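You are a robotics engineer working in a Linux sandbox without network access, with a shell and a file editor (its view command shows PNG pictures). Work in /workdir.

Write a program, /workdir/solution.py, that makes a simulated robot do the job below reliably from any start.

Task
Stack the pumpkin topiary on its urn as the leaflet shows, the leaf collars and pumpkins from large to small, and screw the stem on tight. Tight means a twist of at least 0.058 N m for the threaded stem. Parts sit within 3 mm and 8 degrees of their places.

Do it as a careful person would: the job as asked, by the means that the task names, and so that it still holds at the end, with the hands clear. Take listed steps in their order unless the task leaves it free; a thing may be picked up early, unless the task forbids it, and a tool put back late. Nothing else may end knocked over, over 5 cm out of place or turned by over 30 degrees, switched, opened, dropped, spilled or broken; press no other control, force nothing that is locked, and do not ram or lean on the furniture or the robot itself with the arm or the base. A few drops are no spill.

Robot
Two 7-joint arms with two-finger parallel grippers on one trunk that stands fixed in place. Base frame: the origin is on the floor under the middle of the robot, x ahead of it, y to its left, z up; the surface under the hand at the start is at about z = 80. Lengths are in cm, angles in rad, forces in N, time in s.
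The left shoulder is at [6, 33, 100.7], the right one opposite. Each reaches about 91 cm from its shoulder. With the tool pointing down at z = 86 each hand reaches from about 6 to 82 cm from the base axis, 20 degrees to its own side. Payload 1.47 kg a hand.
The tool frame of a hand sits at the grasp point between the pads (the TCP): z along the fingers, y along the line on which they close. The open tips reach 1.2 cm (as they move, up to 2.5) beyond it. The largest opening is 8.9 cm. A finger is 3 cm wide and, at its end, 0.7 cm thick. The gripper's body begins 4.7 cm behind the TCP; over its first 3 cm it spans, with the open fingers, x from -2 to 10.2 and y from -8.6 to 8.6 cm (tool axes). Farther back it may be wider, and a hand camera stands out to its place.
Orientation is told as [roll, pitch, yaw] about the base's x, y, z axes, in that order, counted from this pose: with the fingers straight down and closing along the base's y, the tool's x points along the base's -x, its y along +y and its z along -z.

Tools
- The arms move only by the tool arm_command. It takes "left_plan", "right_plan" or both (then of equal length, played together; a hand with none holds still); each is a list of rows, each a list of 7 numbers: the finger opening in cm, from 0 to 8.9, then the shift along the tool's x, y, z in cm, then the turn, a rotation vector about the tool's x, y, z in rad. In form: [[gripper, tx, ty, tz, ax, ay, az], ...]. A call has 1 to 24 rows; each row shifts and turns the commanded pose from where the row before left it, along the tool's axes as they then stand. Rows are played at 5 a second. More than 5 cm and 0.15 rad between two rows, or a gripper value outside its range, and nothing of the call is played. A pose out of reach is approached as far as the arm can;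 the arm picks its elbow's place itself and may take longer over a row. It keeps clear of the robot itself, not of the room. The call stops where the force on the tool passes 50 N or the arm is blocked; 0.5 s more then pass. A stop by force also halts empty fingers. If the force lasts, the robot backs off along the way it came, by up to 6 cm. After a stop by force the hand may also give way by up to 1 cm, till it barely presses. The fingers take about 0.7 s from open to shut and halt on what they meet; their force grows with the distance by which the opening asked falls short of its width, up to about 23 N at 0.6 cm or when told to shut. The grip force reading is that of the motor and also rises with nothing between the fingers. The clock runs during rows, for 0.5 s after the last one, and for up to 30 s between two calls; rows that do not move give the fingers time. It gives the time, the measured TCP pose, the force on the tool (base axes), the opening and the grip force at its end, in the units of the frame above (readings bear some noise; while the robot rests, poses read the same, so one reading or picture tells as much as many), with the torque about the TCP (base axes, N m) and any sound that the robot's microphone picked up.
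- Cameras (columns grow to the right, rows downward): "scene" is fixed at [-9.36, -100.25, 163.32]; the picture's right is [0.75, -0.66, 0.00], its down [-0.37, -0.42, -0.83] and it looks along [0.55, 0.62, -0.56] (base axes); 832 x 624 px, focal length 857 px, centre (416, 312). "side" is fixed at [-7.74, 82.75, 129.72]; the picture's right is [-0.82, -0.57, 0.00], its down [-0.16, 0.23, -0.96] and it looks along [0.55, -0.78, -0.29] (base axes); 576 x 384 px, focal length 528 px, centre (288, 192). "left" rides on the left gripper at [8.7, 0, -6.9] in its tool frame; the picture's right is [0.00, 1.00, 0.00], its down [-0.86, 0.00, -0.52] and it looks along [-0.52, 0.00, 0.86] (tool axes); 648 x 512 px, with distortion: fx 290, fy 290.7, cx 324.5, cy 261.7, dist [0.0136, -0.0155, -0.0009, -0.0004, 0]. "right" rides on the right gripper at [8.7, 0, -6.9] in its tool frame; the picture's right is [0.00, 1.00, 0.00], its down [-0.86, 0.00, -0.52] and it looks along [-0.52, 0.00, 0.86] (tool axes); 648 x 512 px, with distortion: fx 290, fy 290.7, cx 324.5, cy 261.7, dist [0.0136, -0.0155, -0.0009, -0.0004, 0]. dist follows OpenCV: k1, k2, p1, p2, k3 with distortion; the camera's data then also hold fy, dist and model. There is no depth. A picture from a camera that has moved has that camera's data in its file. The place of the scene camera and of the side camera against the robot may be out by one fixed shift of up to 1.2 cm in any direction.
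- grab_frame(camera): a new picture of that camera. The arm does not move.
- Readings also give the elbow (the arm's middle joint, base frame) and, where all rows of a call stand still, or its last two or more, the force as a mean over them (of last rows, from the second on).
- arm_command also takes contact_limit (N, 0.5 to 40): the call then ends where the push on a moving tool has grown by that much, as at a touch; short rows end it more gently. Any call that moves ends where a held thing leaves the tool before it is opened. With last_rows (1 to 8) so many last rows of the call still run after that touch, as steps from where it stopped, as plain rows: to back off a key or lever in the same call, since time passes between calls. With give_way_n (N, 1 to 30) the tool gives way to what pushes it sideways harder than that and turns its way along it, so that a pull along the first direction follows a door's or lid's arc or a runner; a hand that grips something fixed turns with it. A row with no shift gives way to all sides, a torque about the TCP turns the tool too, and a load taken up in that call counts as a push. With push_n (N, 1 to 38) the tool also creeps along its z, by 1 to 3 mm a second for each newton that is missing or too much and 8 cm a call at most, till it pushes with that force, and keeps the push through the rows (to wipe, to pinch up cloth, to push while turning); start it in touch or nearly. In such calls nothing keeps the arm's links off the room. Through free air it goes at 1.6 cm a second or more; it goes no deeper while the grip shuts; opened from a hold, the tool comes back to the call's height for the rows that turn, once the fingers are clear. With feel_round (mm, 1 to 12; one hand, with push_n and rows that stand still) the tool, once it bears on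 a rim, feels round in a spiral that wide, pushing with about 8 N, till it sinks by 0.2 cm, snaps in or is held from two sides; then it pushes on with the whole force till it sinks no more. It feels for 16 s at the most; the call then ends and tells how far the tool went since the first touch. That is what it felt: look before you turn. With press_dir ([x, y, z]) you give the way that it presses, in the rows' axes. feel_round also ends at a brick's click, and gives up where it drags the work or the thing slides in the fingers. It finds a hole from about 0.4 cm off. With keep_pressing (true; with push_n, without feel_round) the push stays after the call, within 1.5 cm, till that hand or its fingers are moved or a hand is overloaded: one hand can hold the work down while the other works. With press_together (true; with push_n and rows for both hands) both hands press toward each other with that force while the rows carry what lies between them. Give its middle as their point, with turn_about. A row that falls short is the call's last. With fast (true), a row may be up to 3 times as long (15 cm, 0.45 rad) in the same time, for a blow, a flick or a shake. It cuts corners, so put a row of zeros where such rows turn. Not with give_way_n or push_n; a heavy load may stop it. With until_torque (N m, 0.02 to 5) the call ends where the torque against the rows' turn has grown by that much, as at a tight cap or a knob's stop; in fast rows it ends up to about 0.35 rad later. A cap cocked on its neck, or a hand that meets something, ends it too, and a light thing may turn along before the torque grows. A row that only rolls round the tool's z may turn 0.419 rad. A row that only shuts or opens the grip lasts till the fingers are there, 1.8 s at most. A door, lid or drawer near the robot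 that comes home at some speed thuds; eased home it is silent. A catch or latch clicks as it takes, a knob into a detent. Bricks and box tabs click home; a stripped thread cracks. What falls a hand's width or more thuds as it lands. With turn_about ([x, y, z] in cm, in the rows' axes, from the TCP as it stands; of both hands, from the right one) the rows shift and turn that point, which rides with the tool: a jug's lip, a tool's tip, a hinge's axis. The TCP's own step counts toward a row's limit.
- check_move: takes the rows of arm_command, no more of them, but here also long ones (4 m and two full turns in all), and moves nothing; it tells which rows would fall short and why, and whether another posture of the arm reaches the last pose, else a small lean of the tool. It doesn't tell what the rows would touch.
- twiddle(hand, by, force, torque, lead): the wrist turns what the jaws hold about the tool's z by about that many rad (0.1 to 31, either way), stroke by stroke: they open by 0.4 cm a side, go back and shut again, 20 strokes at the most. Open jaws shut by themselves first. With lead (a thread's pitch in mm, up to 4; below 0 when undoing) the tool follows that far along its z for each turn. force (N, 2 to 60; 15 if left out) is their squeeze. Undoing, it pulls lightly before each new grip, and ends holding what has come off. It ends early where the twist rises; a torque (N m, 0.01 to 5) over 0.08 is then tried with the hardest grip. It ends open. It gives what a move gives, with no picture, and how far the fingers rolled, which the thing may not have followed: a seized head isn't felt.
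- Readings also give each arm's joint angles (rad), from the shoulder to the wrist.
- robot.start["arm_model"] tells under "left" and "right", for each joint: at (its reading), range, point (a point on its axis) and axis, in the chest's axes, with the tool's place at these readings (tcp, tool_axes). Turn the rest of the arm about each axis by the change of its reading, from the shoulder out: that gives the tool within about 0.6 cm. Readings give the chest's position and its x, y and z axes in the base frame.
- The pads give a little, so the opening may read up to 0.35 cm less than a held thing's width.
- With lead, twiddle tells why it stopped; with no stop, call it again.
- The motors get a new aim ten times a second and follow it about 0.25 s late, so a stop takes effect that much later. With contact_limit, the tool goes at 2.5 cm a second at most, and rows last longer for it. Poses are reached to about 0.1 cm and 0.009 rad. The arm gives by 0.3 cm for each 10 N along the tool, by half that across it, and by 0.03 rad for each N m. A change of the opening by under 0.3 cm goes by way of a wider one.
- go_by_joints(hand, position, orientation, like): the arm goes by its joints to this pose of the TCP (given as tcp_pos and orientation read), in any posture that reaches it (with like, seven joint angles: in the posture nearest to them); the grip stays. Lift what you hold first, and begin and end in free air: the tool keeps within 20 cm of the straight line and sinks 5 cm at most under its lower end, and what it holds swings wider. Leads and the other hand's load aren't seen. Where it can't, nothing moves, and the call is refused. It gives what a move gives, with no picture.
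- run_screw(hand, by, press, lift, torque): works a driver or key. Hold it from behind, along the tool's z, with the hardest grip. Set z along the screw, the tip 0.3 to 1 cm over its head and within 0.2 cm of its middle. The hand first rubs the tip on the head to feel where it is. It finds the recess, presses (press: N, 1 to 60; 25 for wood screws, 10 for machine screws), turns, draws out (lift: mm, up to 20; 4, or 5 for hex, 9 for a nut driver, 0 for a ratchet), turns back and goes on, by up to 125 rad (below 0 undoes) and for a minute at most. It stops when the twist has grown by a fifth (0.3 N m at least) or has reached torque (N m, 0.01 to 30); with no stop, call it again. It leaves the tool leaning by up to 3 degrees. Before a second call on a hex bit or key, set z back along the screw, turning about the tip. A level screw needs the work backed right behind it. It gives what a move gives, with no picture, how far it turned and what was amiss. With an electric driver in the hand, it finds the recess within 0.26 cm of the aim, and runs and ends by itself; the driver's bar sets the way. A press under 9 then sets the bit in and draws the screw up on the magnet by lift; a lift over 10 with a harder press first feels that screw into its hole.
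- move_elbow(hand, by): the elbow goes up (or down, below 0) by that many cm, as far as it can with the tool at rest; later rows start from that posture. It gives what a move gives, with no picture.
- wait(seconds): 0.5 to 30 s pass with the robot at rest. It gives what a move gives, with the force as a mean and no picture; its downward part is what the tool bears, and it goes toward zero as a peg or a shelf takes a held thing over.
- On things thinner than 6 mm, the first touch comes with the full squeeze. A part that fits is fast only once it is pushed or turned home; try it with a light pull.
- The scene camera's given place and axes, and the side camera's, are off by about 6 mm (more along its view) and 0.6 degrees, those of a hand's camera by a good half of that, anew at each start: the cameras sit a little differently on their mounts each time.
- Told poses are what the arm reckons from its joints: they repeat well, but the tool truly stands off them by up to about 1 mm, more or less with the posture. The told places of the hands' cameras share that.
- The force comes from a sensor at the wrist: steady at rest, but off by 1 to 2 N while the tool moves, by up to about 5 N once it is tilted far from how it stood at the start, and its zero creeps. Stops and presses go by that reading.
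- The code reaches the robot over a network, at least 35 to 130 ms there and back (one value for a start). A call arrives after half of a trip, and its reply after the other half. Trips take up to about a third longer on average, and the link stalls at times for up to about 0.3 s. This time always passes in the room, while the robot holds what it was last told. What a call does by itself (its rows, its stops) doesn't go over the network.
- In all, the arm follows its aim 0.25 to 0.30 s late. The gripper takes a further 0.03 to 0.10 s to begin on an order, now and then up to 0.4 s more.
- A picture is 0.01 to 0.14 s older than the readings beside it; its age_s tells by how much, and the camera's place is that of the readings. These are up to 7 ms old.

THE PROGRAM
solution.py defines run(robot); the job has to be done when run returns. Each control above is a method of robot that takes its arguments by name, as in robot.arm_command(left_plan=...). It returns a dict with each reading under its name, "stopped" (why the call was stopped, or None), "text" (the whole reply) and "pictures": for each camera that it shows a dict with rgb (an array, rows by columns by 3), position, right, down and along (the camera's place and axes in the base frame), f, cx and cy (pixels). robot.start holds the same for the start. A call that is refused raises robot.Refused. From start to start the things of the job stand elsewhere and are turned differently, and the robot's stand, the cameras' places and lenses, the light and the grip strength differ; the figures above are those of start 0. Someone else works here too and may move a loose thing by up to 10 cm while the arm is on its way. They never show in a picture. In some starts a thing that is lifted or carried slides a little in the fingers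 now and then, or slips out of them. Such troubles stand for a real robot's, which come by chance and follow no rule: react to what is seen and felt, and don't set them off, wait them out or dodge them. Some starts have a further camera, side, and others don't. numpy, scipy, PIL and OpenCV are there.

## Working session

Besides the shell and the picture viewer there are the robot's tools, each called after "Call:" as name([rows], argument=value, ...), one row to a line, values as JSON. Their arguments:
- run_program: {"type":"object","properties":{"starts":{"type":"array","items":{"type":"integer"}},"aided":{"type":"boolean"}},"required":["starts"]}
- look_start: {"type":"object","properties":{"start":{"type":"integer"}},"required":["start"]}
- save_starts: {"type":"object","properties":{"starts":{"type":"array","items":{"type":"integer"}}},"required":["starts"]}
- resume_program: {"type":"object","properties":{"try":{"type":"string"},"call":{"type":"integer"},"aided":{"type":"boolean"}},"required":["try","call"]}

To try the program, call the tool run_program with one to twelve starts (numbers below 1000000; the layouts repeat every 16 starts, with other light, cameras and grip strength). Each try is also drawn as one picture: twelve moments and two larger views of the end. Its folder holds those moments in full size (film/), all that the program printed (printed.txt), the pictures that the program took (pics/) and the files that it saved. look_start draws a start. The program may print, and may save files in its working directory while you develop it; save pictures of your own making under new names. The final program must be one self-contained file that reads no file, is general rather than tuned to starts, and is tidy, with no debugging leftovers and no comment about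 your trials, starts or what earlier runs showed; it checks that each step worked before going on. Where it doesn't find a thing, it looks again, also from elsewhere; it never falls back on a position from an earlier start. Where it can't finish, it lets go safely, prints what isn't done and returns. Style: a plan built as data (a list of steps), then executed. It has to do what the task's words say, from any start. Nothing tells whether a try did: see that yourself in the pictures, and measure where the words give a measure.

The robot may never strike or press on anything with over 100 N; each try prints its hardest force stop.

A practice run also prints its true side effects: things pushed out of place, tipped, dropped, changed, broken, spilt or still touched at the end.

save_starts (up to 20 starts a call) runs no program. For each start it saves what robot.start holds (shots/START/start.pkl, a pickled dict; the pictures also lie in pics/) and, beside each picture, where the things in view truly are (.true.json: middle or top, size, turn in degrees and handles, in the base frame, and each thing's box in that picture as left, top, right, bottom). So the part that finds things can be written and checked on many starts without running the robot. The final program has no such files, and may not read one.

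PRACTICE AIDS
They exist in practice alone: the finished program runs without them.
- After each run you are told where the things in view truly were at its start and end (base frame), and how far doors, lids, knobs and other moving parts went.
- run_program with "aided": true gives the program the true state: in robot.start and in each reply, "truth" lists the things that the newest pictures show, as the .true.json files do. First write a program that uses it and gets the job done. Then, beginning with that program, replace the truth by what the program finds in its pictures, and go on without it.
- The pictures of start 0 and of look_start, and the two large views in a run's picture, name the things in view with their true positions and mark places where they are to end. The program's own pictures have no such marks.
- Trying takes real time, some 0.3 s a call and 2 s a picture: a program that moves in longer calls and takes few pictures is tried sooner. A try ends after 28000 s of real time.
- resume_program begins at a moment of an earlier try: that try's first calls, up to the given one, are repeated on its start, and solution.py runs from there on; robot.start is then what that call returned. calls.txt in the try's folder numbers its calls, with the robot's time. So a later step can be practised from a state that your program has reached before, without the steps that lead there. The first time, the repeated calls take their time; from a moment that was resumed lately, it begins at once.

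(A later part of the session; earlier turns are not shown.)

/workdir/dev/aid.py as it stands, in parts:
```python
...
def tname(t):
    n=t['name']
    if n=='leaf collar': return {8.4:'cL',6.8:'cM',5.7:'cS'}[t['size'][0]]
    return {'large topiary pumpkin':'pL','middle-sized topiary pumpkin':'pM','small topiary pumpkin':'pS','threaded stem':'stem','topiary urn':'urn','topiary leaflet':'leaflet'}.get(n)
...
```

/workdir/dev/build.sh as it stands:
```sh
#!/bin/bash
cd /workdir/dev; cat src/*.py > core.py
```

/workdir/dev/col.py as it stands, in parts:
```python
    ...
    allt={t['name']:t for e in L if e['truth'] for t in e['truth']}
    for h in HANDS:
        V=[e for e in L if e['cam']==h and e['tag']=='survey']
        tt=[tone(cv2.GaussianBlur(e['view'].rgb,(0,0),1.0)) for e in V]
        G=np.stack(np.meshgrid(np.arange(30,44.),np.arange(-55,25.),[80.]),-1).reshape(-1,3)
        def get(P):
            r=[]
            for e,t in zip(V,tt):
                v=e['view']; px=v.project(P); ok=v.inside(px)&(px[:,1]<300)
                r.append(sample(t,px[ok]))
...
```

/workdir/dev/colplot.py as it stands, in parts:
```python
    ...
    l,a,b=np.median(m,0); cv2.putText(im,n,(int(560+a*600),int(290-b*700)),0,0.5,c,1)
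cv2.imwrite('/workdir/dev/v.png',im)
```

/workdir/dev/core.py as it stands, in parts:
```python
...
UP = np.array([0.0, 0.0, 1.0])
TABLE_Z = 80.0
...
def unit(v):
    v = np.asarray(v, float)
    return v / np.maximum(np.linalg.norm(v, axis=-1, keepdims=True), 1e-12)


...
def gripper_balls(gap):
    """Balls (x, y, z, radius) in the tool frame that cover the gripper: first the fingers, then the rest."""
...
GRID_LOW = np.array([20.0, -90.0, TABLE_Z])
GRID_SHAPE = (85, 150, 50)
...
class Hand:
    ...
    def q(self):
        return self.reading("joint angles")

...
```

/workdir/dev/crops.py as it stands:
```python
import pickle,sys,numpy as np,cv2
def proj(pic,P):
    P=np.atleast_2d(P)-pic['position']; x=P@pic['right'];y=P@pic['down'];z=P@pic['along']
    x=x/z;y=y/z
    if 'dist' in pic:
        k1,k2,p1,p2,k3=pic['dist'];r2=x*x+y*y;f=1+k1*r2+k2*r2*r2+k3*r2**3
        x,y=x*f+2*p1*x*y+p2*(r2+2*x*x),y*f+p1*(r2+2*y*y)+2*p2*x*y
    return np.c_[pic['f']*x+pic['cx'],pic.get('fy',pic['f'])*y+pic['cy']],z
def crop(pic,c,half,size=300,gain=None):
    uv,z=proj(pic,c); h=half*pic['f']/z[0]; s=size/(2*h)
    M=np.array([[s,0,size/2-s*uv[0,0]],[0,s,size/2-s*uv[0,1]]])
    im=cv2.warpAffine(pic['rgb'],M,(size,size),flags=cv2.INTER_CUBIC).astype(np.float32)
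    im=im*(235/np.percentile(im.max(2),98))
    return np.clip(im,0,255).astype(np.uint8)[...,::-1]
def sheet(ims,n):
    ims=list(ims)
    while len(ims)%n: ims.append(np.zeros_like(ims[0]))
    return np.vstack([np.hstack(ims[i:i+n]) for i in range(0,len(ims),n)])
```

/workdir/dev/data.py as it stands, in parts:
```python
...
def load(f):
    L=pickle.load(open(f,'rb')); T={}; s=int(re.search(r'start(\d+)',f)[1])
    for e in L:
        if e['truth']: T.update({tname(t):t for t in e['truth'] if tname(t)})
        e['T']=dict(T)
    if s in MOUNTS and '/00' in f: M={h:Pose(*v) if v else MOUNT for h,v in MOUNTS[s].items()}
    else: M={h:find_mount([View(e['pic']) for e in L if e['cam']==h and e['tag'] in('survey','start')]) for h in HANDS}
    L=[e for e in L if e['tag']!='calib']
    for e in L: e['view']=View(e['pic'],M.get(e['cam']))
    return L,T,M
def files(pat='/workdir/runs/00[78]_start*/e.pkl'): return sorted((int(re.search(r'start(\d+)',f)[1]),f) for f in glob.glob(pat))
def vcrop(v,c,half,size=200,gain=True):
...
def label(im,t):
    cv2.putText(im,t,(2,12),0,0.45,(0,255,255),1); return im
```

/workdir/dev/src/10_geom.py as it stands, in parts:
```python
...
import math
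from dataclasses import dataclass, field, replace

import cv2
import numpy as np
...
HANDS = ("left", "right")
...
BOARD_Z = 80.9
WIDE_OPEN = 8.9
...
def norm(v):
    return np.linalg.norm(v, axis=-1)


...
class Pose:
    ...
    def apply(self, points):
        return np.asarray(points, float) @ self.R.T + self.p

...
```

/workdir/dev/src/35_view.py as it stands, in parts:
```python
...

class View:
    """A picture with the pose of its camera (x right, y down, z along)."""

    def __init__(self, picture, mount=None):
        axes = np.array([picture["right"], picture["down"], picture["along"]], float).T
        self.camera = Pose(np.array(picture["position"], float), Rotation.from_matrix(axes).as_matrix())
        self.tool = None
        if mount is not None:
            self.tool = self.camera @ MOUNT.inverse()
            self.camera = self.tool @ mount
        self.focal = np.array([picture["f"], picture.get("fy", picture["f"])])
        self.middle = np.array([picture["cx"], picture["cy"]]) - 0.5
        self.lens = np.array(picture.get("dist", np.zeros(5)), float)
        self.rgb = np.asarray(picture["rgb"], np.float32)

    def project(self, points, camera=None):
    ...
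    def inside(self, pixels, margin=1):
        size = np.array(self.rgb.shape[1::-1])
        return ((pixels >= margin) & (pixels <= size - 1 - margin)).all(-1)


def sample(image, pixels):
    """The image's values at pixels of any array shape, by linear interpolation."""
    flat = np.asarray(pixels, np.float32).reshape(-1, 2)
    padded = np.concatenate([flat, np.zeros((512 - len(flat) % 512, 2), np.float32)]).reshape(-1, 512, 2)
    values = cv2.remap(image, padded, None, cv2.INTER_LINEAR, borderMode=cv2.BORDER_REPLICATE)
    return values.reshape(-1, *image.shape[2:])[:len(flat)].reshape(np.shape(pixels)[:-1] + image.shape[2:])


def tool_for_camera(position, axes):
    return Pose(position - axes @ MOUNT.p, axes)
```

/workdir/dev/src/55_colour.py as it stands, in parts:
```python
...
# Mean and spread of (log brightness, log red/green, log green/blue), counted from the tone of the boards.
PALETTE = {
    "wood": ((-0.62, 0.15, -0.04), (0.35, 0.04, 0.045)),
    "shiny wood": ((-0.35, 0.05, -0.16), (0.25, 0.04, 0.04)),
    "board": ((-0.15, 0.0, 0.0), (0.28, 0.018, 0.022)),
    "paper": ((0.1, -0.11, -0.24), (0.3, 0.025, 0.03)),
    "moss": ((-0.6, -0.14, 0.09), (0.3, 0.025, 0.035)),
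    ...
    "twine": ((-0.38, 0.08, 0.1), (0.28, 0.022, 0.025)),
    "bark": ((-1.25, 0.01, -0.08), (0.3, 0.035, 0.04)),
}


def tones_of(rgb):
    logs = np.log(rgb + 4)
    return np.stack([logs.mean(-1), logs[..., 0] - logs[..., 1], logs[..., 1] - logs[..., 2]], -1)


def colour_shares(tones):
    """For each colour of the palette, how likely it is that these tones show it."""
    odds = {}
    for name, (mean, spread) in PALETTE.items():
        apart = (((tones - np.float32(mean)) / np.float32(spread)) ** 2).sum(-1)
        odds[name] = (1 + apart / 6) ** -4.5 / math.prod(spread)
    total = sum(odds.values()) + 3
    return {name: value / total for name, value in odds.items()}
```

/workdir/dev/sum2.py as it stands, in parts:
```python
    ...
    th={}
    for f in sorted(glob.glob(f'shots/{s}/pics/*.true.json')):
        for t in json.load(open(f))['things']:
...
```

```bash
cd /workdir && python3 - <<'E'
import re
p='dev/src/55_colour.py'; s=open(p).read()
s=s.replace('''0.035, 0.04)),
}''','''0.035, 0.04)),
    "crate": ((-1.5, 0.01, -0.17), (0.4, 0.04, 0.04)),
    "pink felt": ((-0.1, 0.28, -0.19), (0.3, 0.03, 0.025)),
    "cream felt": ((0.15, -0.1, -0.08), (0.3, 0.018, 0.02)),
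    "ochre felt": ((-0.45, 0.185, 0.27), (0.3, 0.025, 0.035)),
}
GROUND = ("wood", "shiny wood", "board", "pink felt", "cream felt", "ochre felt")''')
s=s.replace('''def tones_of(rgb):
    logs = np.log(rgb + 4)''','''def tones_of(rgb, blur):
    logs = np.log(cv2.GaussianBlur(rgb, (0, 0), blur) + 4)''')
s=s.replace("return {name: value / total for name, value in odds.items()}","return {name: (255 * value / total).astype(np.uint8) for name, value in odds.items()}")
s+='''

def find_board_tone(views):
    """The tone of the boards in one camera's pictures: the tan cluster that is brighter than the table."""
    places = grid_points(np.arange(42, 78, 0.5), np.arange(-58, 28, 0.5), BOARD_Z)
    tones = np.vstack([sample(tones_of(view.rgb, 1.5), view.project(places))[view.sees(places)] for view in views])
    table = np.median(tones[tones[:, 1] > np.median(tones[:, 1])], 0)
    tones = tones[tones[:, 0] > table[0] + 0.1]
    tone = table[1:] + np.subtract(PALETTE["board"][0], PALETTE["wood"][0])[1:]
    for reach in (0.07, 0.05, 0.04, 0.03, 0.03):
        near = tones[norm(tones[:, 1:] - tone) < reach]
        if len(near) < 300:
            return None
        tone = np.median(near[:, 1:], 0)
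    return np.array([np.percentile(near[:, 0], 75), *tone], np.float32)
'''
open(p,'w').write(s)
p='dev/src/35_view.py'; s=open(p).read()
s=s.replace('''    def __init__(self, picture, mount=None):
''','''    def __init__(self, picture, mount=None, board_tone=None):
        self.board_tone = board_tone
''')
s=s.replace('''.all(-1)


def sample''','''.all(-1)

    @cached_property
    def unblocked(self):
        """The pixels that the camera's own open gripper leaves free."""
        free = np.ones(self.rgb.shape[:2], np.uint8)
        if self.tool is not None:
            balls = np.vstack(gripper_balls(WIDE_OPEN))
            balls = balls[(balls[:, 2] > -6.5) & (balls[:, 0] < 4)]
            middles = self.tool.apply(balls[:, :3])
            depths = np.maximum((middles - self.camera.p) @ self.camera.axis, 4)
            for (x, y), radius in zip(self.project(middles), (balls[:, 3] + 0.25) * self.focal[0] / depths):
                cv2.circle(free, (int(x), int(y)), int(radius), 0, -1)
        return free

    def sees(self, points):
        pixels = self.project(points)
        return self.inside(pixels, 2) & (sample(self.unblocked, pixels) > 0)

    @cached_property
    def tones(self):
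        return tones_of(self.rgb, 0.9) - self.board_tone

    @cached_property
    def shares(self):
        return colour_shares(self.tones)

    def share(self, *colours):
        return sum(self.shares[colour].astype(np.float32) for colour in colours) / 255


def grid_points(xs, ys, z):
    return np.stack(np.broadcast_arrays(xs[:, None], ys[None], z), -1)


def sample''')
open(p,'w').write(s)
p='dev/src/10_geom.py'; s=open(p).read()
s=s.replace("from dataclasses import dataclass, field, replace\n","from dataclasses import dataclass, field, replace\nfrom functools import cached_property\n")
open(p,'w').write(s)
p='dev/data.py'; s=open(p).read()
s=s.replace("    return L,T,M\n","""    for h in HANDS:
        tone=find_board_tone([e['view'] for e in L if e['cam']==h and e['tag']=='survey'])
        for e in L:
            if e['cam']==h: e['view'].board_tone=tone
    return L,T,M
COLS={'wood':(40,70,120),'shiny wood':(70,90,120),'board':(100,190,220),'paper':(200,200,200),'moss':(30,120,90),'green':(120,220,120),'white':(255,255,255),'teal':(200,180,0),'brown':(255,0,0),'orange':(0,140,255),'red':(0,0,220),'twine':(0,255,255),'bark':(255,0,255),'crate':(60,0,60),'pink felt':(150,150,255),'cream felt':(190,255,220),'ochre felt':(0,100,150)}
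def paint(sh): return sum(sh[k][...,None].astype(np.float32)/255*np.float32(c) for k,c in COLS.items()).astype(np.uint8)
""")
open(p,'w').write(s)
E
dev/build.sh; python3 - <<'E'
import sys,time; sys.path.insert(0,'/workdir/dev')
from data import *
from crops import sheet
out=pickle.load(open('/workdir/dev/col.pkl','rb'))
REF={(s,h):np.r_[np.percentile(S['board'][:,0],75),np.median(S['board'],0)[1:]] for s,h,w,S in out}
ims=[]
for s,f in files():
    L,T,M=load(f)
    print(s,[[e['view'].board_tone for e in L if e['cam']==h][0]-REF[s,h] for h in HANDS])
    if s in (16,20,25):
        for e in [e for e in L if e['tag']=='survey'][1::5]:
            v=e['view']; t=time.time(); ims+=[cv2.resize(x,(486,384),interpolation=cv2.INTER_AREA) for x in (v.rgb[...,::-1].astype(np.uint8),paint(v.shares)//(2-v.unblocked[...,None]))]
print(time.time()-t)
cv2.imwrite('dev/v.jpg',sheet(ims,4))
E
```

```text
16 [array([ 0.01, -0.  , -0.  ], dtype=float32), array([-0., -0.,  0.], dtype=float32)]
17 [array([-0.01,  0.  ,  0.01], dtype=float32), array([-0.02,  0.  ,  0.01], dtype=float32)]
18 [array([0.01, 0.  , 0.  ], dtype=float32), array([-0.01,  0.  ,  0.  ], dtype=float32)]
19 [array([ 0.,  0., -0.], dtype=float32), array([ 0.01, -0.  ,  0.  ], dtype=float32)]
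20 [array([-0.01,  0.  , -0.  ], dtype=float32), array([ 0.01, -0.  , -0.  ], dtype=float32)]
21 [array([-0.,  0.,  0.], dtype=float32), array([ 0.  , -0.  , -0.01], dtype=float32)]
23 [array([ 0.15, -0.  ,  0.  ], dtype=float32), array([ 0.,  0., -0.], dtype=float32)]
25 [array([-0.01,  0.  ,  0.  ], dtype=float32), array([-0., -0., -0.], dtype=float32)]
26 [array([0.02, 0.  , 0.  ], dtype=float32), array([-0.01,  0.  ,  0.  ], dtype=float32)]
28 [array([ 0.01, -0.  , -0.  ], dtype=float32), array([ 0.01, -0.  ,  0.  ], dtype=float32)]
29 [array([ 0.01, -0.  , -0.  ], dtype=float32), array([0., 0., 0.], dtype=float32)]
30 [array([ 0.01,  0.  , -0.  ], dtype=float32), array([-0.02, -0.  ,  0.  ], dtype=float32)]
31 [array([0., 0., 0.], dtype=float32), array([ 0., -0., -0.], dtype=float32)]
34 [array([0.04, 0.  , 0.  ], dtype=float32), array([-0.01,  0.  ,  0.  ], dtype=float32)]
0.858119010925293
```

View /workdir/dev/v.jpg

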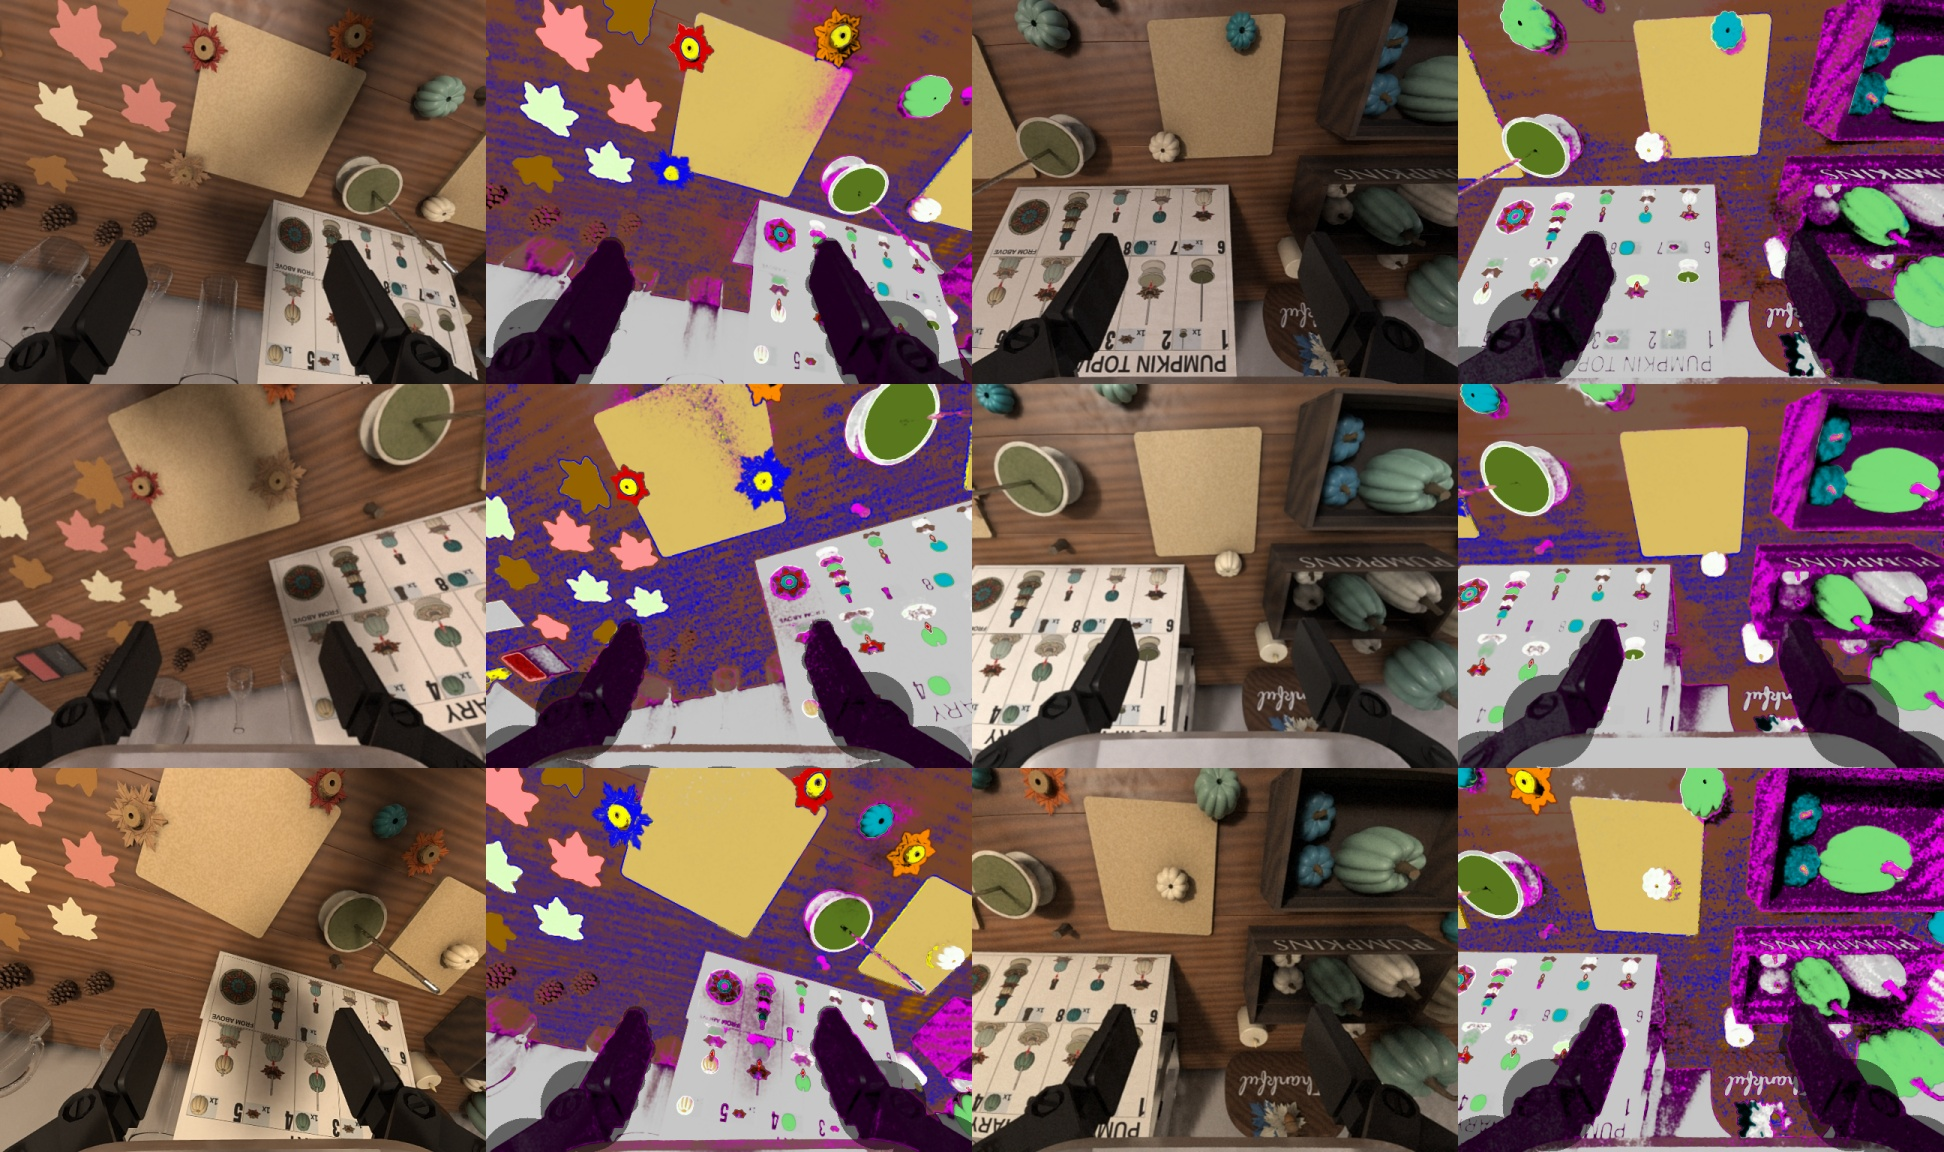

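```bash
cd /workdir && cat > dev/col2.py <<'E'
import sys; sys.path.insert(0,'/workdir/dev')
from data import *
rng=np.random.default_rng(0)
S={}
a=np.linspace(0,2*np.pi,40,endpoint=False); D=np.c_[np.cos(a),np.sin(a),0*a]
for s,f in files():
    L,T,M=load(f)
    allt={(t['name'],tuple(t['centre'])):t for e in L if e['truth'] for t in e['truth'] if 'centre' in t}
    G=np.c_[rng.uniform(36,80,3000),rng.uniform(-62,20,3000),np.full(3000,80.)]
    for (n,c),t in allt.items():
        r={'topiary collar board':18,'topiary pumpkin board':15,'topiary urn':13,'wooden crate':20,'topiary leaflet':22}.get(n,7)
        G=G[norm(G[:,:2]-c[:2])>r]
    for e in L:
        v=e['view']
        if e['cam'] not in HANDS or e['tag']=='start': continue
        def add(k,P): S.setdefault(k,[]).append(sample(v.tones,v.project(P))[v.sees(P)&(v.project(P)[:,1]<400)])
        add('wood',G[rng.integers(0,len(G),150)])
        n=e['tag'][6:]
        if n in T:
            t=e['T'][n]; c=np.array(t['centre'])
            if n[0]=='p': add(n,c+rng.uniform(0.35,0.8,(40,1))*t['size'][0]/2*D)
            elif n[0]=='c': add(n,c+rng.uniform(1.9,2.2,(40,1))*D+[0,0,-0.6]); add('hub',c+rng.uniform(0.6,1.1,(40,1))*D+[0,0,0.8])
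            elif n=='stem': add(n,c+0.4*D)
            elif n=='urn': add('moss',c*[1,1,0]+2.8*D+[0,0,86])
        del v.__dict__['tones']
pickle.dump({k:np.vstack(v) for k,v in S.items()},open('/workdir/dev/col2.pkl','wb'))
E
python3 dev/col2.py; python3 - <<'E'
import pickle,numpy as np
np.set_printoptions(precision=3,suppress=True,linewidth=200)
S=pickle.load(open('/workdir/dev/col2.pkl','rb'))
for k,X in S.items(): print(k,len(X),np.median(X,0),(np.percentile(X,90,axis=0)-np.percentile(X,10,axis=0))/2.56)
X=S['wood']; K=4; rng=np.random.default_rng(0)
mu=np.array([[-.7,.17,.02],[-.6,.13,-.06],[-.3,.05,-.15],[-1.2,.12,-.03]]); sd=np.tile([.3,.03,.03],(K,1)); w=np.ones(K)/K
for it in range(40):
    d=(((X[:,None]-mu)/sd)**2).sum(-1); p=w*(1+d/6)**-4.5/sd.prod(1); r=p/(p.sum(1,keepdims=True)+0.3); u=r*9/(6+d)
    mu=(u[...,None]*X[:,None]).sum(0)/u.sum(0)[:,None]; sd=np.sqrt((u[...,None]*(X[:,None]-mu)**2).sum(0)/r.sum(0)[:,None]); w=r.mean(0)
print(np.c_[w,mu,sd])
E
```

```text
wood 17503 [-0.629  0.142 -0.046] [0.339 0.052 0.071]
pS 1680 [-0.77  -0.819 -0.311] [0.411 0.127 0.025]
pM 1527 [-0.035 -0.063 -0.1  ] [0.378 0.023 0.03 ]
stem 1680 [-0.966  0.011 -0.08 ] [0.4   0.022 0.032]
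pL 1680 [-0.531 -0.316 -0.16 ] [0.389 0.024 0.027]
moss 1680 [-0.713 -0.139  0.091] [0.284 0.011 0.027]
cM 1680 [-1.192  0.539  0.411] [0.527 0.07  0.101]
hub 5040 [-0.69   0.083  0.117] [0.383 0.015 0.025]
cL 1680 [-0.867  0.137  0.065] [0.476 0.026 0.048]
cS 1680 [-1.11   0.72  -0.102] [0.517 0.186 0.05 ]
[[ 0.244 -0.713  0.187  0.033  0.147  0.013  0.026]
 [ 0.25  -0.622  0.112 -0.082  0.263  0.016  0.02 ]
 [ 0.176 -0.35   0.056 -0.138  0.158  0.027  0.023]
 [ 0.311 -0.779  0.153 -0.028  0.307  0.013  0.021]]
```

```bash
cd /workdir && python3 - <<'E'
p='dev/src/55_colour.py'; s=open(p).read()
a=s.index('PALETTE = {'); b=s.index('def tones_of')
s=s[:a]+'''PALETTE = (
    ("wood", (-0.8, 0.19, 0.035), (0.35, 0.02, 0.035)),
    ("wood", (-0.8, 0.153, -0.028), (0.35, 0.018, 0.026)),
    ("wood", (-0.65, 0.11, -0.082), (0.3, 0.02, 0.025)),
    ("wood", (-0.35, 0.055, -0.14), (0.2, 0.03, 0.028)),
    ("board", (-0.25, 0.0, 0.0), (0.35, 0.018, 0.024)),
    ("felt", (-0.15, 0.28, -0.19), (0.35, 0.03, 0.025)),
    ("felt", (0.1, -0.1, -0.08), (0.35, 0.016, 0.018)),
    ("felt", (-0.5, 0.185, 0.27), (0.35, 0.025, 0.035)),
    ("paper", (0.0, -0.11, -0.24), (0.35, 0.025, 0.03)),
    ("crate", (-1.5, 0.01, -0.17), (0.4, 0.04, 0.04)),
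    ("moss", (-0.7, -0.14, 0.09), (0.35, 0.022, 0.035)),
    ("green", (-0.45, -0.32, -0.16), (0.4, 0.04, 0.035)),
    ("white", (-0.05, -0.065, -0.105), (0.35, 0.02, 0.028)),
    ("teal", (-0.7, -0.8, -0.31), (0.4, 0.16, 0.045)),
    ("brown", (-0.65, 0.125, 0.055), (0.4, 0.018, 0.026)),
    ("orange", (-1.0, 0.52, 0.37), (0.45, 0.09, 0.11)),
    ("red", (-1.0, 0.65, -0.1), (0.45, 0.18, 0.06)),
    ("twine", (-0.55, 0.082, 0.11), (0.38, 0.018, 0.028)),
    ("bark", (-1.2, 0.01, -0.08), (0.33, 0.028, 0.036)),
)
GROUND = ("wood", "board", "felt")
BOARD_OVER_WOOD = (-0.16, 0.02)


'''+s[b:]
s=s.replace('''    for name, (mean, spread) in PALETTE.items():
        apart = (((tones - np.float32(mean)) / np.float32(spread)) ** 2).sum(-1)
        odds[name] = (1 + apart / 6) ** -4.5 / math.prod(spread)''','''    for name, mean, spread in PALETTE:
        apart = 1 + sum(((channel - m) / s) ** 2 for channel, m, s in zip(channels, mean, spread)) / 6
        odds[name] = odds.get(name, 0) + 1 / (math.prod(spread) * np.square(np.square(apart)))''').replace("    odds = {}\n","    odds, channels = {}, cv2.split(tones)\n")
s=s.replace('''np.subtract(PALETTE["board"][0], PALETTE["wood"][0])[1:]''','BOARD_OVER_WOOD')
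s=s.replace("sum(odds.values()) + 3","sum(odds.values()) + 6")
open(p,'w').write(s)
p='dev/src/35_view.py'; s=open(p).read()
s=s.replace('''int(radius), 0, -1)
''','''int(radius), 0, -1)
            free[int(self.project(self.tool.apply(PALM_EDGE))[1]):] = 0
''').replace('''

class View''','''PALM_EDGE = (2.4, 0.0, -4.5)


class View''')
open(p,'w').write(s)
E
cat > dev/src/05_head.py <<'E'
E
rm dev/src/05_head.py
cat > dev/src/15_parts.py <<'E'
# ---------------------------------------------------------------- the things of the job

@dataclass(frozen=True)
class Part:
    name: str
    kind: str
    colour: str
    radius: float
    height: float
    grip_width: float


URN = Part("urn", "urn", "moss", 4.9, 6.2, 0.0)
LARGE_COLLAR = Part("large leaf collar", "collar", "brown", 4.85, 1.6, 2.6)
LARGE_PUMPKIN = Part("large pumpkin", "pumpkin", "green", 2.95, 4.4, 5.8)
MIDDLE_COLLAR = Part("middle leaf collar", "collar", "orange", 3.9, 1.6, 2.6)
MIDDLE_PUMPKIN = Part("middle pumpkin", "pumpkin", "white", 2.5, 3.8, 4.9)
SMALL_COLLAR = Part("small leaf collar", "collar", "red", 3.25, 1.6, 2.6)
SMALL_PUMPKIN = Part("small pumpkin", "pumpkin", "teal", 2.05, 3.2, 4.05)
STEM = Part("stem", "stem", "bark", 1.05, 3.4, 1.6)
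STACK = (LARGE_COLLAR, LARGE_PUMPKIN, MIDDLE_COLLAR, MIDDLE_PUMPKIN, SMALL_COLLAR, SMALL_PUMPKIN, STEM)

MOSS_Z = 86.0
ROD_TOP_Z = 103.1
ROD_RADIUS = 0.3
HUB_RADIUS = 1.35
HOLE_RADIUS = 0.39


E
cat > dev/src/60_survey.py <<'E'
# ---------------------------------------------------------------- finding things from above

MAP_STEP = 0.25
MAP_XS, MAP_YS = np.arange(26, 96, MAP_STEP), np.arange(-76, 48, MAP_STEP)


def ring_mean(image, inner, outer):
    """At each cell of a map, the mean over a ring round it."""
    reach = np.arange(-int(outer / MAP_STEP), int(outer / MAP_STEP) + 1) * MAP_STEP
    apart = np.hypot(reach[:, None], reach)
    kernel = ((apart >= inner) & (apart <= outer)).astype(np.float32)
    return cv2.filter2D(image, -1, kernel / kernel.sum(), borderType=cv2.BORDER_REPLICATE)


class Overlay:
    """Views laid over each other on a level plane; the steeper a view, the more it counts."""

    def __init__(self, views, z):
        places = grid_points(MAP_XS, MAP_YS, z)
        self.views, self.z = views, z
        self.pixels = [view.project(places).astype(np.float32) for view in views]
        self.weights = np.array([view.sees(places) * unit(view.camera.p - places)[..., 2] ** 6 for view in views], np.float32)

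    def layers(self, image_of):
        return np.array([cv2.remap(image_of(view), pixels, None, cv2.INTER_LINEAR) for view, pixels in zip(self.views, self.pixels)])

    def mean(self, layers):
        return (layers * self.weights).sum(0) / (self.weights.sum(0) + 0.003)

    def share(self, *colours):
        return self.mean(self.layers(lambda view: view.share(*colours)))

    def darkness(self, core, inner, outer):
        """How much darker a spot is than the ring round it."""
        light = self.layers(lambda view: view.tones[..., 0])
        return self.mean(np.array([np.clip(ring_mean(one, inner, outer) - ring_mean(one, 0, core), -1, 1) for one in light]))


def likeness(overlay, part):
    """A map of how much each place looks like the middle of this part, from 0 to about 1."""
    own, ground = overlay.share(part.colour), overlay.share(*GROUND)
    if part.kind == "urn":
        return ring_mean(own, 0, 4.2) * (1 - ring_mean(own, 4.4, 5.5))
    if part.kind == "collar":
        hub = ring_mean(overlay.share("twine"), 0.5, 1.3) + 0.3 * np.clip(overlay.darkness(0.3, 0.6, 1.1), 0, 1)
        return np.sqrt(np.maximum(hub * ring_mean(own, 1.7, 0.7 * part.radius), 0))
    if part.kind == "pumpkin":
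        around = ring_mean(ground + overlay.share("brown", "orange", "red"), 1.4 * part.radius, 2.2 * part.radius)
        return ring_mean(own, 0.3, 0.9 * part.radius) * (1 - ring_mean(own, 1.2 * part.radius, 1.7 * part.radius)) * around
    dark = np.clip(overlay.darkness(0.7, 1.5, 2.5) / 0.5, 0, 1)
    return ring_mean(own, 0, 0.8) * (0.4 + 0.6 * dark) * ring_mean(ground, 2.0, 4.5)


def spot(views, parts, count=3):
    """For each part, the places that look most like it as (likeness, place), the best first."""
    heights = {"urn": (MOSS_Z,), "collar": (81.5, 82.3), "pumpkin": (82.3, 83.4), "stem": (81.5, 82.3, 83.4)}
    overlays = {z: Overlay(views, z) for z in {z for part in parts for z in heights[part.kind]}}
    found = {}
    for part in parts:
        zs = heights[part.kind]
        scores = np.array([likeness(overlays[z], part) for z in zs])
        found[part] = []
        for _ in range(count):
            k, i, j = np.unravel_index(scores.argmax(), scores.shape)
            found[part].append((float(scores[k, i, j]), np.array([MAP_XS[i], MAP_YS[j], zs[k]])))
            scores[:, np.hypot(MAP_XS[:, None] - MAP_XS[i], MAP_YS - MAP_YS[j]) < part.radius + 2] = 0
    return found


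E
dev/build.sh; cat >> dev/aid.py <<'E'
PN=dict(urn=URN,cL=LARGE_COLLAR,pL=LARGE_PUMPKIN,cM=MIDDLE_COLLAR,pM=MIDDLE_PUMPKIN,cS=SMALL_COLLAR,pS=SMALL_PUMPKIN,stem=STEM)
NP={v:k for k,v in PN.items()}
E
cat > dev/t_survey.py <<'E'
import sys,time; sys.path.insert(0,'/workdir/dev')
from data import *
for s,f in files():
    L,T,M=load(f); E=[e for e in L if e['tag']=='survey']; t=time.time()
    F=spot([e['view'] for e in E],list(PN.values()))
    o=f'{s} {time.time()-t:.1f}s '
    for n,p in PN.items():
        c=np.array(E[-1]['T'][n]['centre']); d=[norm((x-c)[:2]) for sc,x in F[p]]; k=int(np.argmin(d))
        o+=f"{n} {F[p][k][0]:.2f}/{F[p][1 if k==0 else 0][0]:.2f} {d[k]:.1f}{'!!' if k or d[k]>1.5 else ''}| "
    print(o)
E
python3 dev/t_survey.py
```

```text
16 1.4s urn 0.95/0.16 0.3| cL 0.69/0.12 0.4| pL 0.92/0.08 0.3| cM 0.86/0.11 0.3| pM 0.80/0.27 0.4| cS 0.88/0.09 0.0| pS 0.90/0.05 0.1| stem 0.43/0.13 0.4| 
17 1.3s urn 0.96/0.08 0.1| cL 0.87/0.22 0.2| pL 0.93/0.08 0.1| cM 0.80/0.12 0.3| pM 0.77/0.26 0.3| cS 0.83/0.08 0.2| pS 0.86/0.08 0.6| stem 0.49/0.17 0.3| 
18 1.2s urn 0.92/0.08 0.2| cL 0.69/0.26 0.3| pL 0.90/0.09 0.3| cM 0.79/0.09 0.2| pM 0.66/0.26 0.7| cS 0.73/0.06 0.5| pS 0.83/0.07 0.2| stem 0.44/0.12 0.9| 
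19 1.2s urn 0.93/0.08 0.2| cL 0.76/0.12 0.2| pL 0.95/0.06 0.2| cM 0.76/0.12 0.3| pM 0.75/0.18 0.4| cS 0.82/0.08 0.2| pS 0.87/0.06 0.3| stem 0.66/0.13 0.4| 
20 1.2s urn 0.94/0.10 0.2| cL 0.87/0.18 0.2| pL 0.94/0.06 0.2| cM 0.87/0.14 0.3| pM 0.77/0.29 0.8| cS 0.81/0.09 0.2| pS 0.83/0.05 0.3| stem 0.35/0.16 0.6| 
21 1.2s urn 0.96/0.09 0.1| cL 0.84/0.12 0.1| pL 0.96/0.07 0.3| cM 0.80/0.13 0.3| pM 0.73/0.28 0.3| cS 0.83/0.08 0.2| pS 0.88/0.05 0.2| stem 0.63/0.18 0.0| 
23 1.3s urn 0.95/0.07 0.5| cL 0.84/0.23 0.1| pL 0.93/0.11 0.2| cM 0.73/0.13 0.3| pM 0.56/0.19 0.4| cS 0.82/0.06 0.2| pS 0.86/0.07 0.3| stem 0.43/0.19 0.5| 
25 1.3s urn 0.92/0.10 0.3| cL 0.84/0.12 0.3| pL 0.93/0.09 0.3| cM 0.81/0.13 0.4| pM 0.67/0.21 0.4| cS 0.80/0.07 0.3| pS 0.81/0.05 0.1| stem 0.32/0.16 0.3| 
26 1.2s urn 0.94/0.08 0.2| cL 0.86/0.14 0.1| pL 0.94/0.07 0.2| cM 0.84/0.11 0.1| pM 0.80/0.27 0.3| cS 0.77/0.09 0.1| pS 0.86/0.05 0.2| stem 0.38/0.11 1.3| 
28 1.2s urn 0.95/0.08 0.3| cL 0.75/0.18 0.1| pL 0.94/0.09 0.3| cM 0.80/0.09 0.1| pM 0.74/0.26 0.3| cS 0.82/0.10 0.1| pS 0.88/0.06 0.1| stem 0.43/0.18 0.1| 
29 1.3s urn 0.96/0.16 0.1| cL 0.84/0.11 0.3| pL 0.95/0.08 0.4| cM 0.80/0.10 0.2| pM 0.80/0.31 0.3| cS 0.79/0.07 0.4| pS 0.89/0.07 0.3| stem 0.45/0.22 0.5| 
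30 1.3s urn 0.95/0.15 0.2| cL 0.70/0.24 0.3| pL 0.95/0.05 0.2| cM 0.82/0.09 0.1| pM 0.78/0.32 0.4| cS 0.82/0.06 0.2| pS 0.44/0.06 0.6| stem 0.49/0.17 0.3| 
31 1.3s urn 0.95/0.10 0.4| cL 0.87/0.18 0.4| pL 0.96/0.10 0.3| cM 0.86/0.09 0.3| pM 0.76/0.26 0.4| cS 0.84/0.08 0.4| pS 0.80/0.07 0.6| stem 0.44/0.18 0.5| 
34 1.2s urn 0.94/0.08 0.2| cL 0.81/0.28 0.3| pL 0.93/0.09 0.0| cM 0.80/0.08 0.4| pM 0.76/0.26 0.4| cS 0.76/0.07 0.4| pS 0.86/0.06 0.1| stem 0.44/0.16 1.1| 
```

```bash
cd /workdir && python3 - <<'E'
import sys,json,glob; sys.path.insert(0,'dev')
from aid import *
ims=[]
for s in range(16):
    th={}
    for f in sorted(glob.glob(f'shots/{s}/pics/*.true.json')):
        for t in json.load(open(f))['things']:
            if 'centre' in t and ('size' in t or 'corners' in t): th[t['name'],tuple(t['centre'])]=t
    im=np.full((280,470,3),255,np.uint8)
    P=lambda x,y:(int((60-y)*3.2),int((112-x)*3.2))
    for x in range(40,111,10): cv2.line(im,P(x,60),P(x,-90),(225,225,225),1)
    for (n,c),t in th.items():
        if 'corners' in t: cv2.polylines(im,[np.array([P(*q[:2]) for q in t['corners']])],True,(200,200,120),1); continue
        a=np.radians(t['yaw']); R=np.array([[np.cos(a),-np.sin(a)],[np.sin(a),np.cos(a)]]); sx,sy=np.array(t['size'][:2])/2
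        job=tname(t) and tname(t)!='leaflet'
        col=(0,160,0) if job else (0,160,220) if 'board' in n else (0,0,220) if 'glass' in n or 'vase' in n else (120,60,0)
        if job: cv2.circle(im,P(*c[:2]),int(sy*3.2),col,1)
        else:
            cv2.polylines(im,[np.array([P(*(c[:2]+R@[u*sx,v*sy])) for u,v in((1,1),(1,-1),(-1,-1),(-1,1))])],True,col,1)
            if 'board' not in n and 'pumpkin' not in n: cv2.putText(im,n.split()[-1][:4]+'%d'%(t['foot_top_z'][1]-80),P(c[0],c[1]+5),0,0.33,col,1)
    cv2.putText(im,str(s),(5,270),0,0.6,(0,0,0),2); ims.append(im)
from crops import sheet
cv2.imwrite('dev/v.png',sheet(ims,4))
E
```

```text
(no output)
```

View /workdir/dev/v.png

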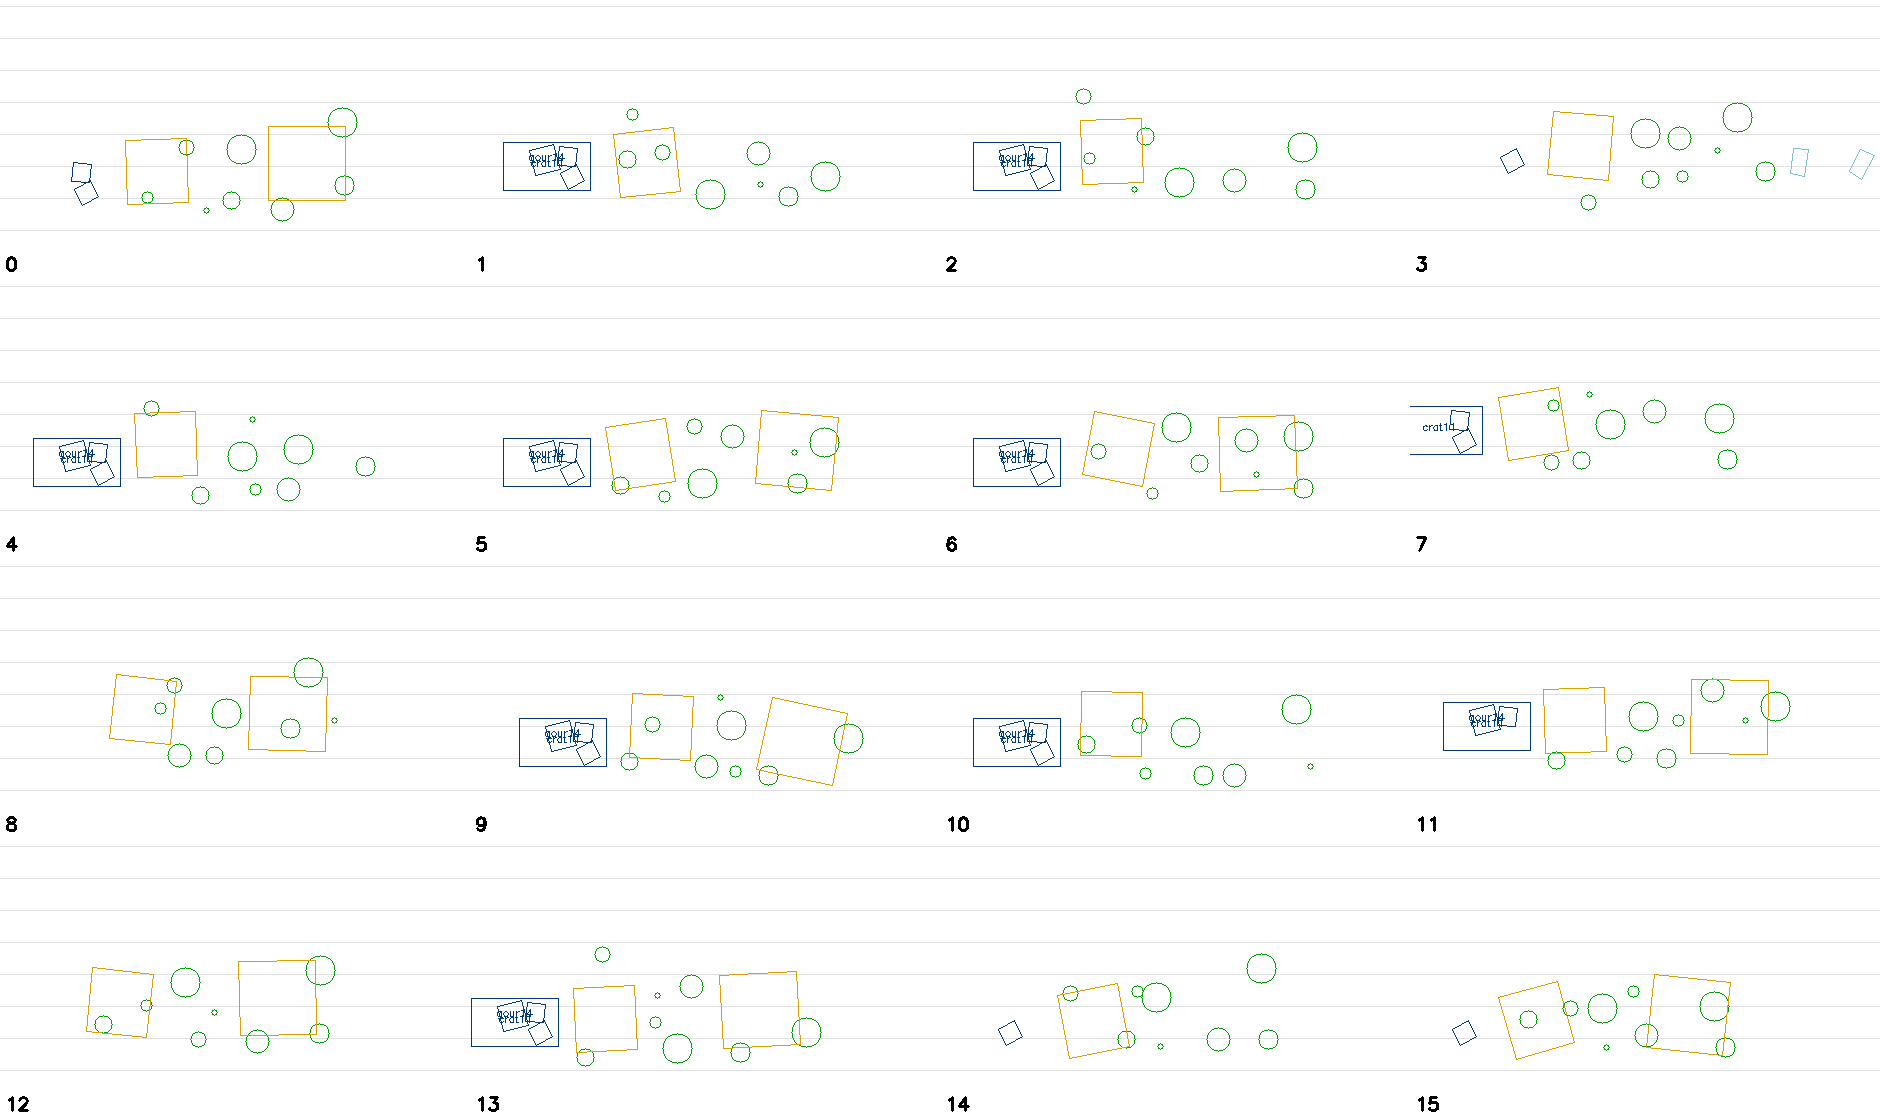

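```bash
cd /workdir && cat >> dev/src/60_survey.py <<'E'
LEAFLET_RISE = 1.75
TALLEST = 28.0
FAR_X = 88.0


def map_room(views, places):
    """For each cell of the grid: the height of the floor, whether it is bare, and how high things on it may stand.
    Air is free where a camera saw the ground through it; the places of the job's things count as ground."""
    cells = grid_points(*(GRID_LOW[k] + np.arange(GRID_SHAPE[k]) for k in (0, 1)), TABLE_Z + 0.4)
    loose = np.any([norm((cells - place)[..., :2]) < part.radius + 2 for part, place in places.items()], 0)
    grounds = [cv2.erode(cv2.blur(view.share(*GROUND, "brown"), (5, 5)), np.ones((3, 3))) for view in views]

    def most(images, points):
        return np.max([sample(image, view.project(points)) * view.sees(points) for view, image in zip(views, images)], 0)

    def shown(*colours):
        return most([cv2.blur(view.share(*colours), (5, 5)) for view in views], cells) > 0.6

    board, wood = shown("board"), shown("wood", "brown") & ~shown("felt")
    taken = ndimage.binary_opening((most(grounds, cells) < 0.55) & ~loose & (cells[..., 0] > 38), np.ones((2, 2)))
    heights = np.zeros(GRID_SHAPE[:2])
    for rise in np.arange(TALLEST, 0, -1.0):
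        heights[taken] = np.where(most(grounds, cells[taken] + rise * UP) > 0.55, rise, heights[taken])
    heights[taken & (heights == 0)] = TALLEST
    leaflet = ndimage.binary_closing(ndimage.binary_opening(shown("paper") & taken, np.ones((3, 3))), np.ones((9, 9)))
    if leaflet.any():
        slope = 1.5 + LEAFLET_RISE * ndimage.distance_transform_edt(taken)
        heights = np.where(ndimage.binary_dilation(leaflet, iterations=2), np.minimum(heights, slope), heights)
    heights[cells[..., 0] > FAR_X] = TALLEST
    floor = np.where(ndimage.binary_dilation(ndimage.binary_closing(board, np.ones((7, 7)))), BOARD_Z, TABLE_Z)
    bare = np.where(floor > TABLE_Z, board, wood) & (heights == 0)
    return floor, bare, TABLE_Z + heights


E
dev/build.sh; cat > dev/t_room.py <<'E'
import sys,time; sys.path.insert(0,'/workdir/dev')
from data import *
from crops import sheet
ims=[]
for s,f in files()[:12]:
    L,T,M=load(f); E=[e for e in L if e['tag']=='survey']; t=time.time(); V=[e['view'] for e in E]
    fl,bare,H=map_room(V,{p:np.array(E[-1]['T'][n]['centre']) for n,p in PN.items()}); print(time.time()-t)
    im=cv2.applyColorMap(np.uint8((H-80)*9),cv2.COLORMAP_JET); im[H==80]=(90,90,90); im[bare]=(255,255,255); im[bare&(fl>80)]=(150,220,250)
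    im=cv2.resize(im[::-1,::-1],None,fx=3,fy=3,interpolation=cv2.INTER_NEAREST)
    P=lambda x,y:(int((59.5-y)*3),int((104.5-x)*3))
    allt={(t['name'],tuple(t['centre'])):t for e in E for t in e['truth'] if 'size' in t}
    for (n,c),t in allt.items():
        a=np.radians(t['yaw']); R=np.array([[np.cos(a),-np.sin(a)],[np.sin(a),np.cos(a)]]); sx,sy=np.array(t['size'][:2])/2
        if tname(t) in PN: cv2.circle(im,P(*c[:2]),int(sy*3),(0,160,0),1)
        elif 'board' in n or 'crate' in n or 'vase' in n: cv2.polylines(im,[np.array([P(*(c[:2]+R@[u*sx,v*sy])) for u,v in((1,1),(1,-1),(-1,-1),(-1,1))])],True,(255,0,255),1)
    lf=T['leaflet']['centre']; cv2.line(im,P(lf[0]-7.7,lf[1]-18),P(lf[0]-7.7,lf[1]+18),(0,0,0),1)
    ims.append(label(im,str(s)))
cv2.imwrite('dev/v.png',sheet(ims,4))
E
python3 dev/t_room.py | tail -1
```

```text
0.2945396900177002
```

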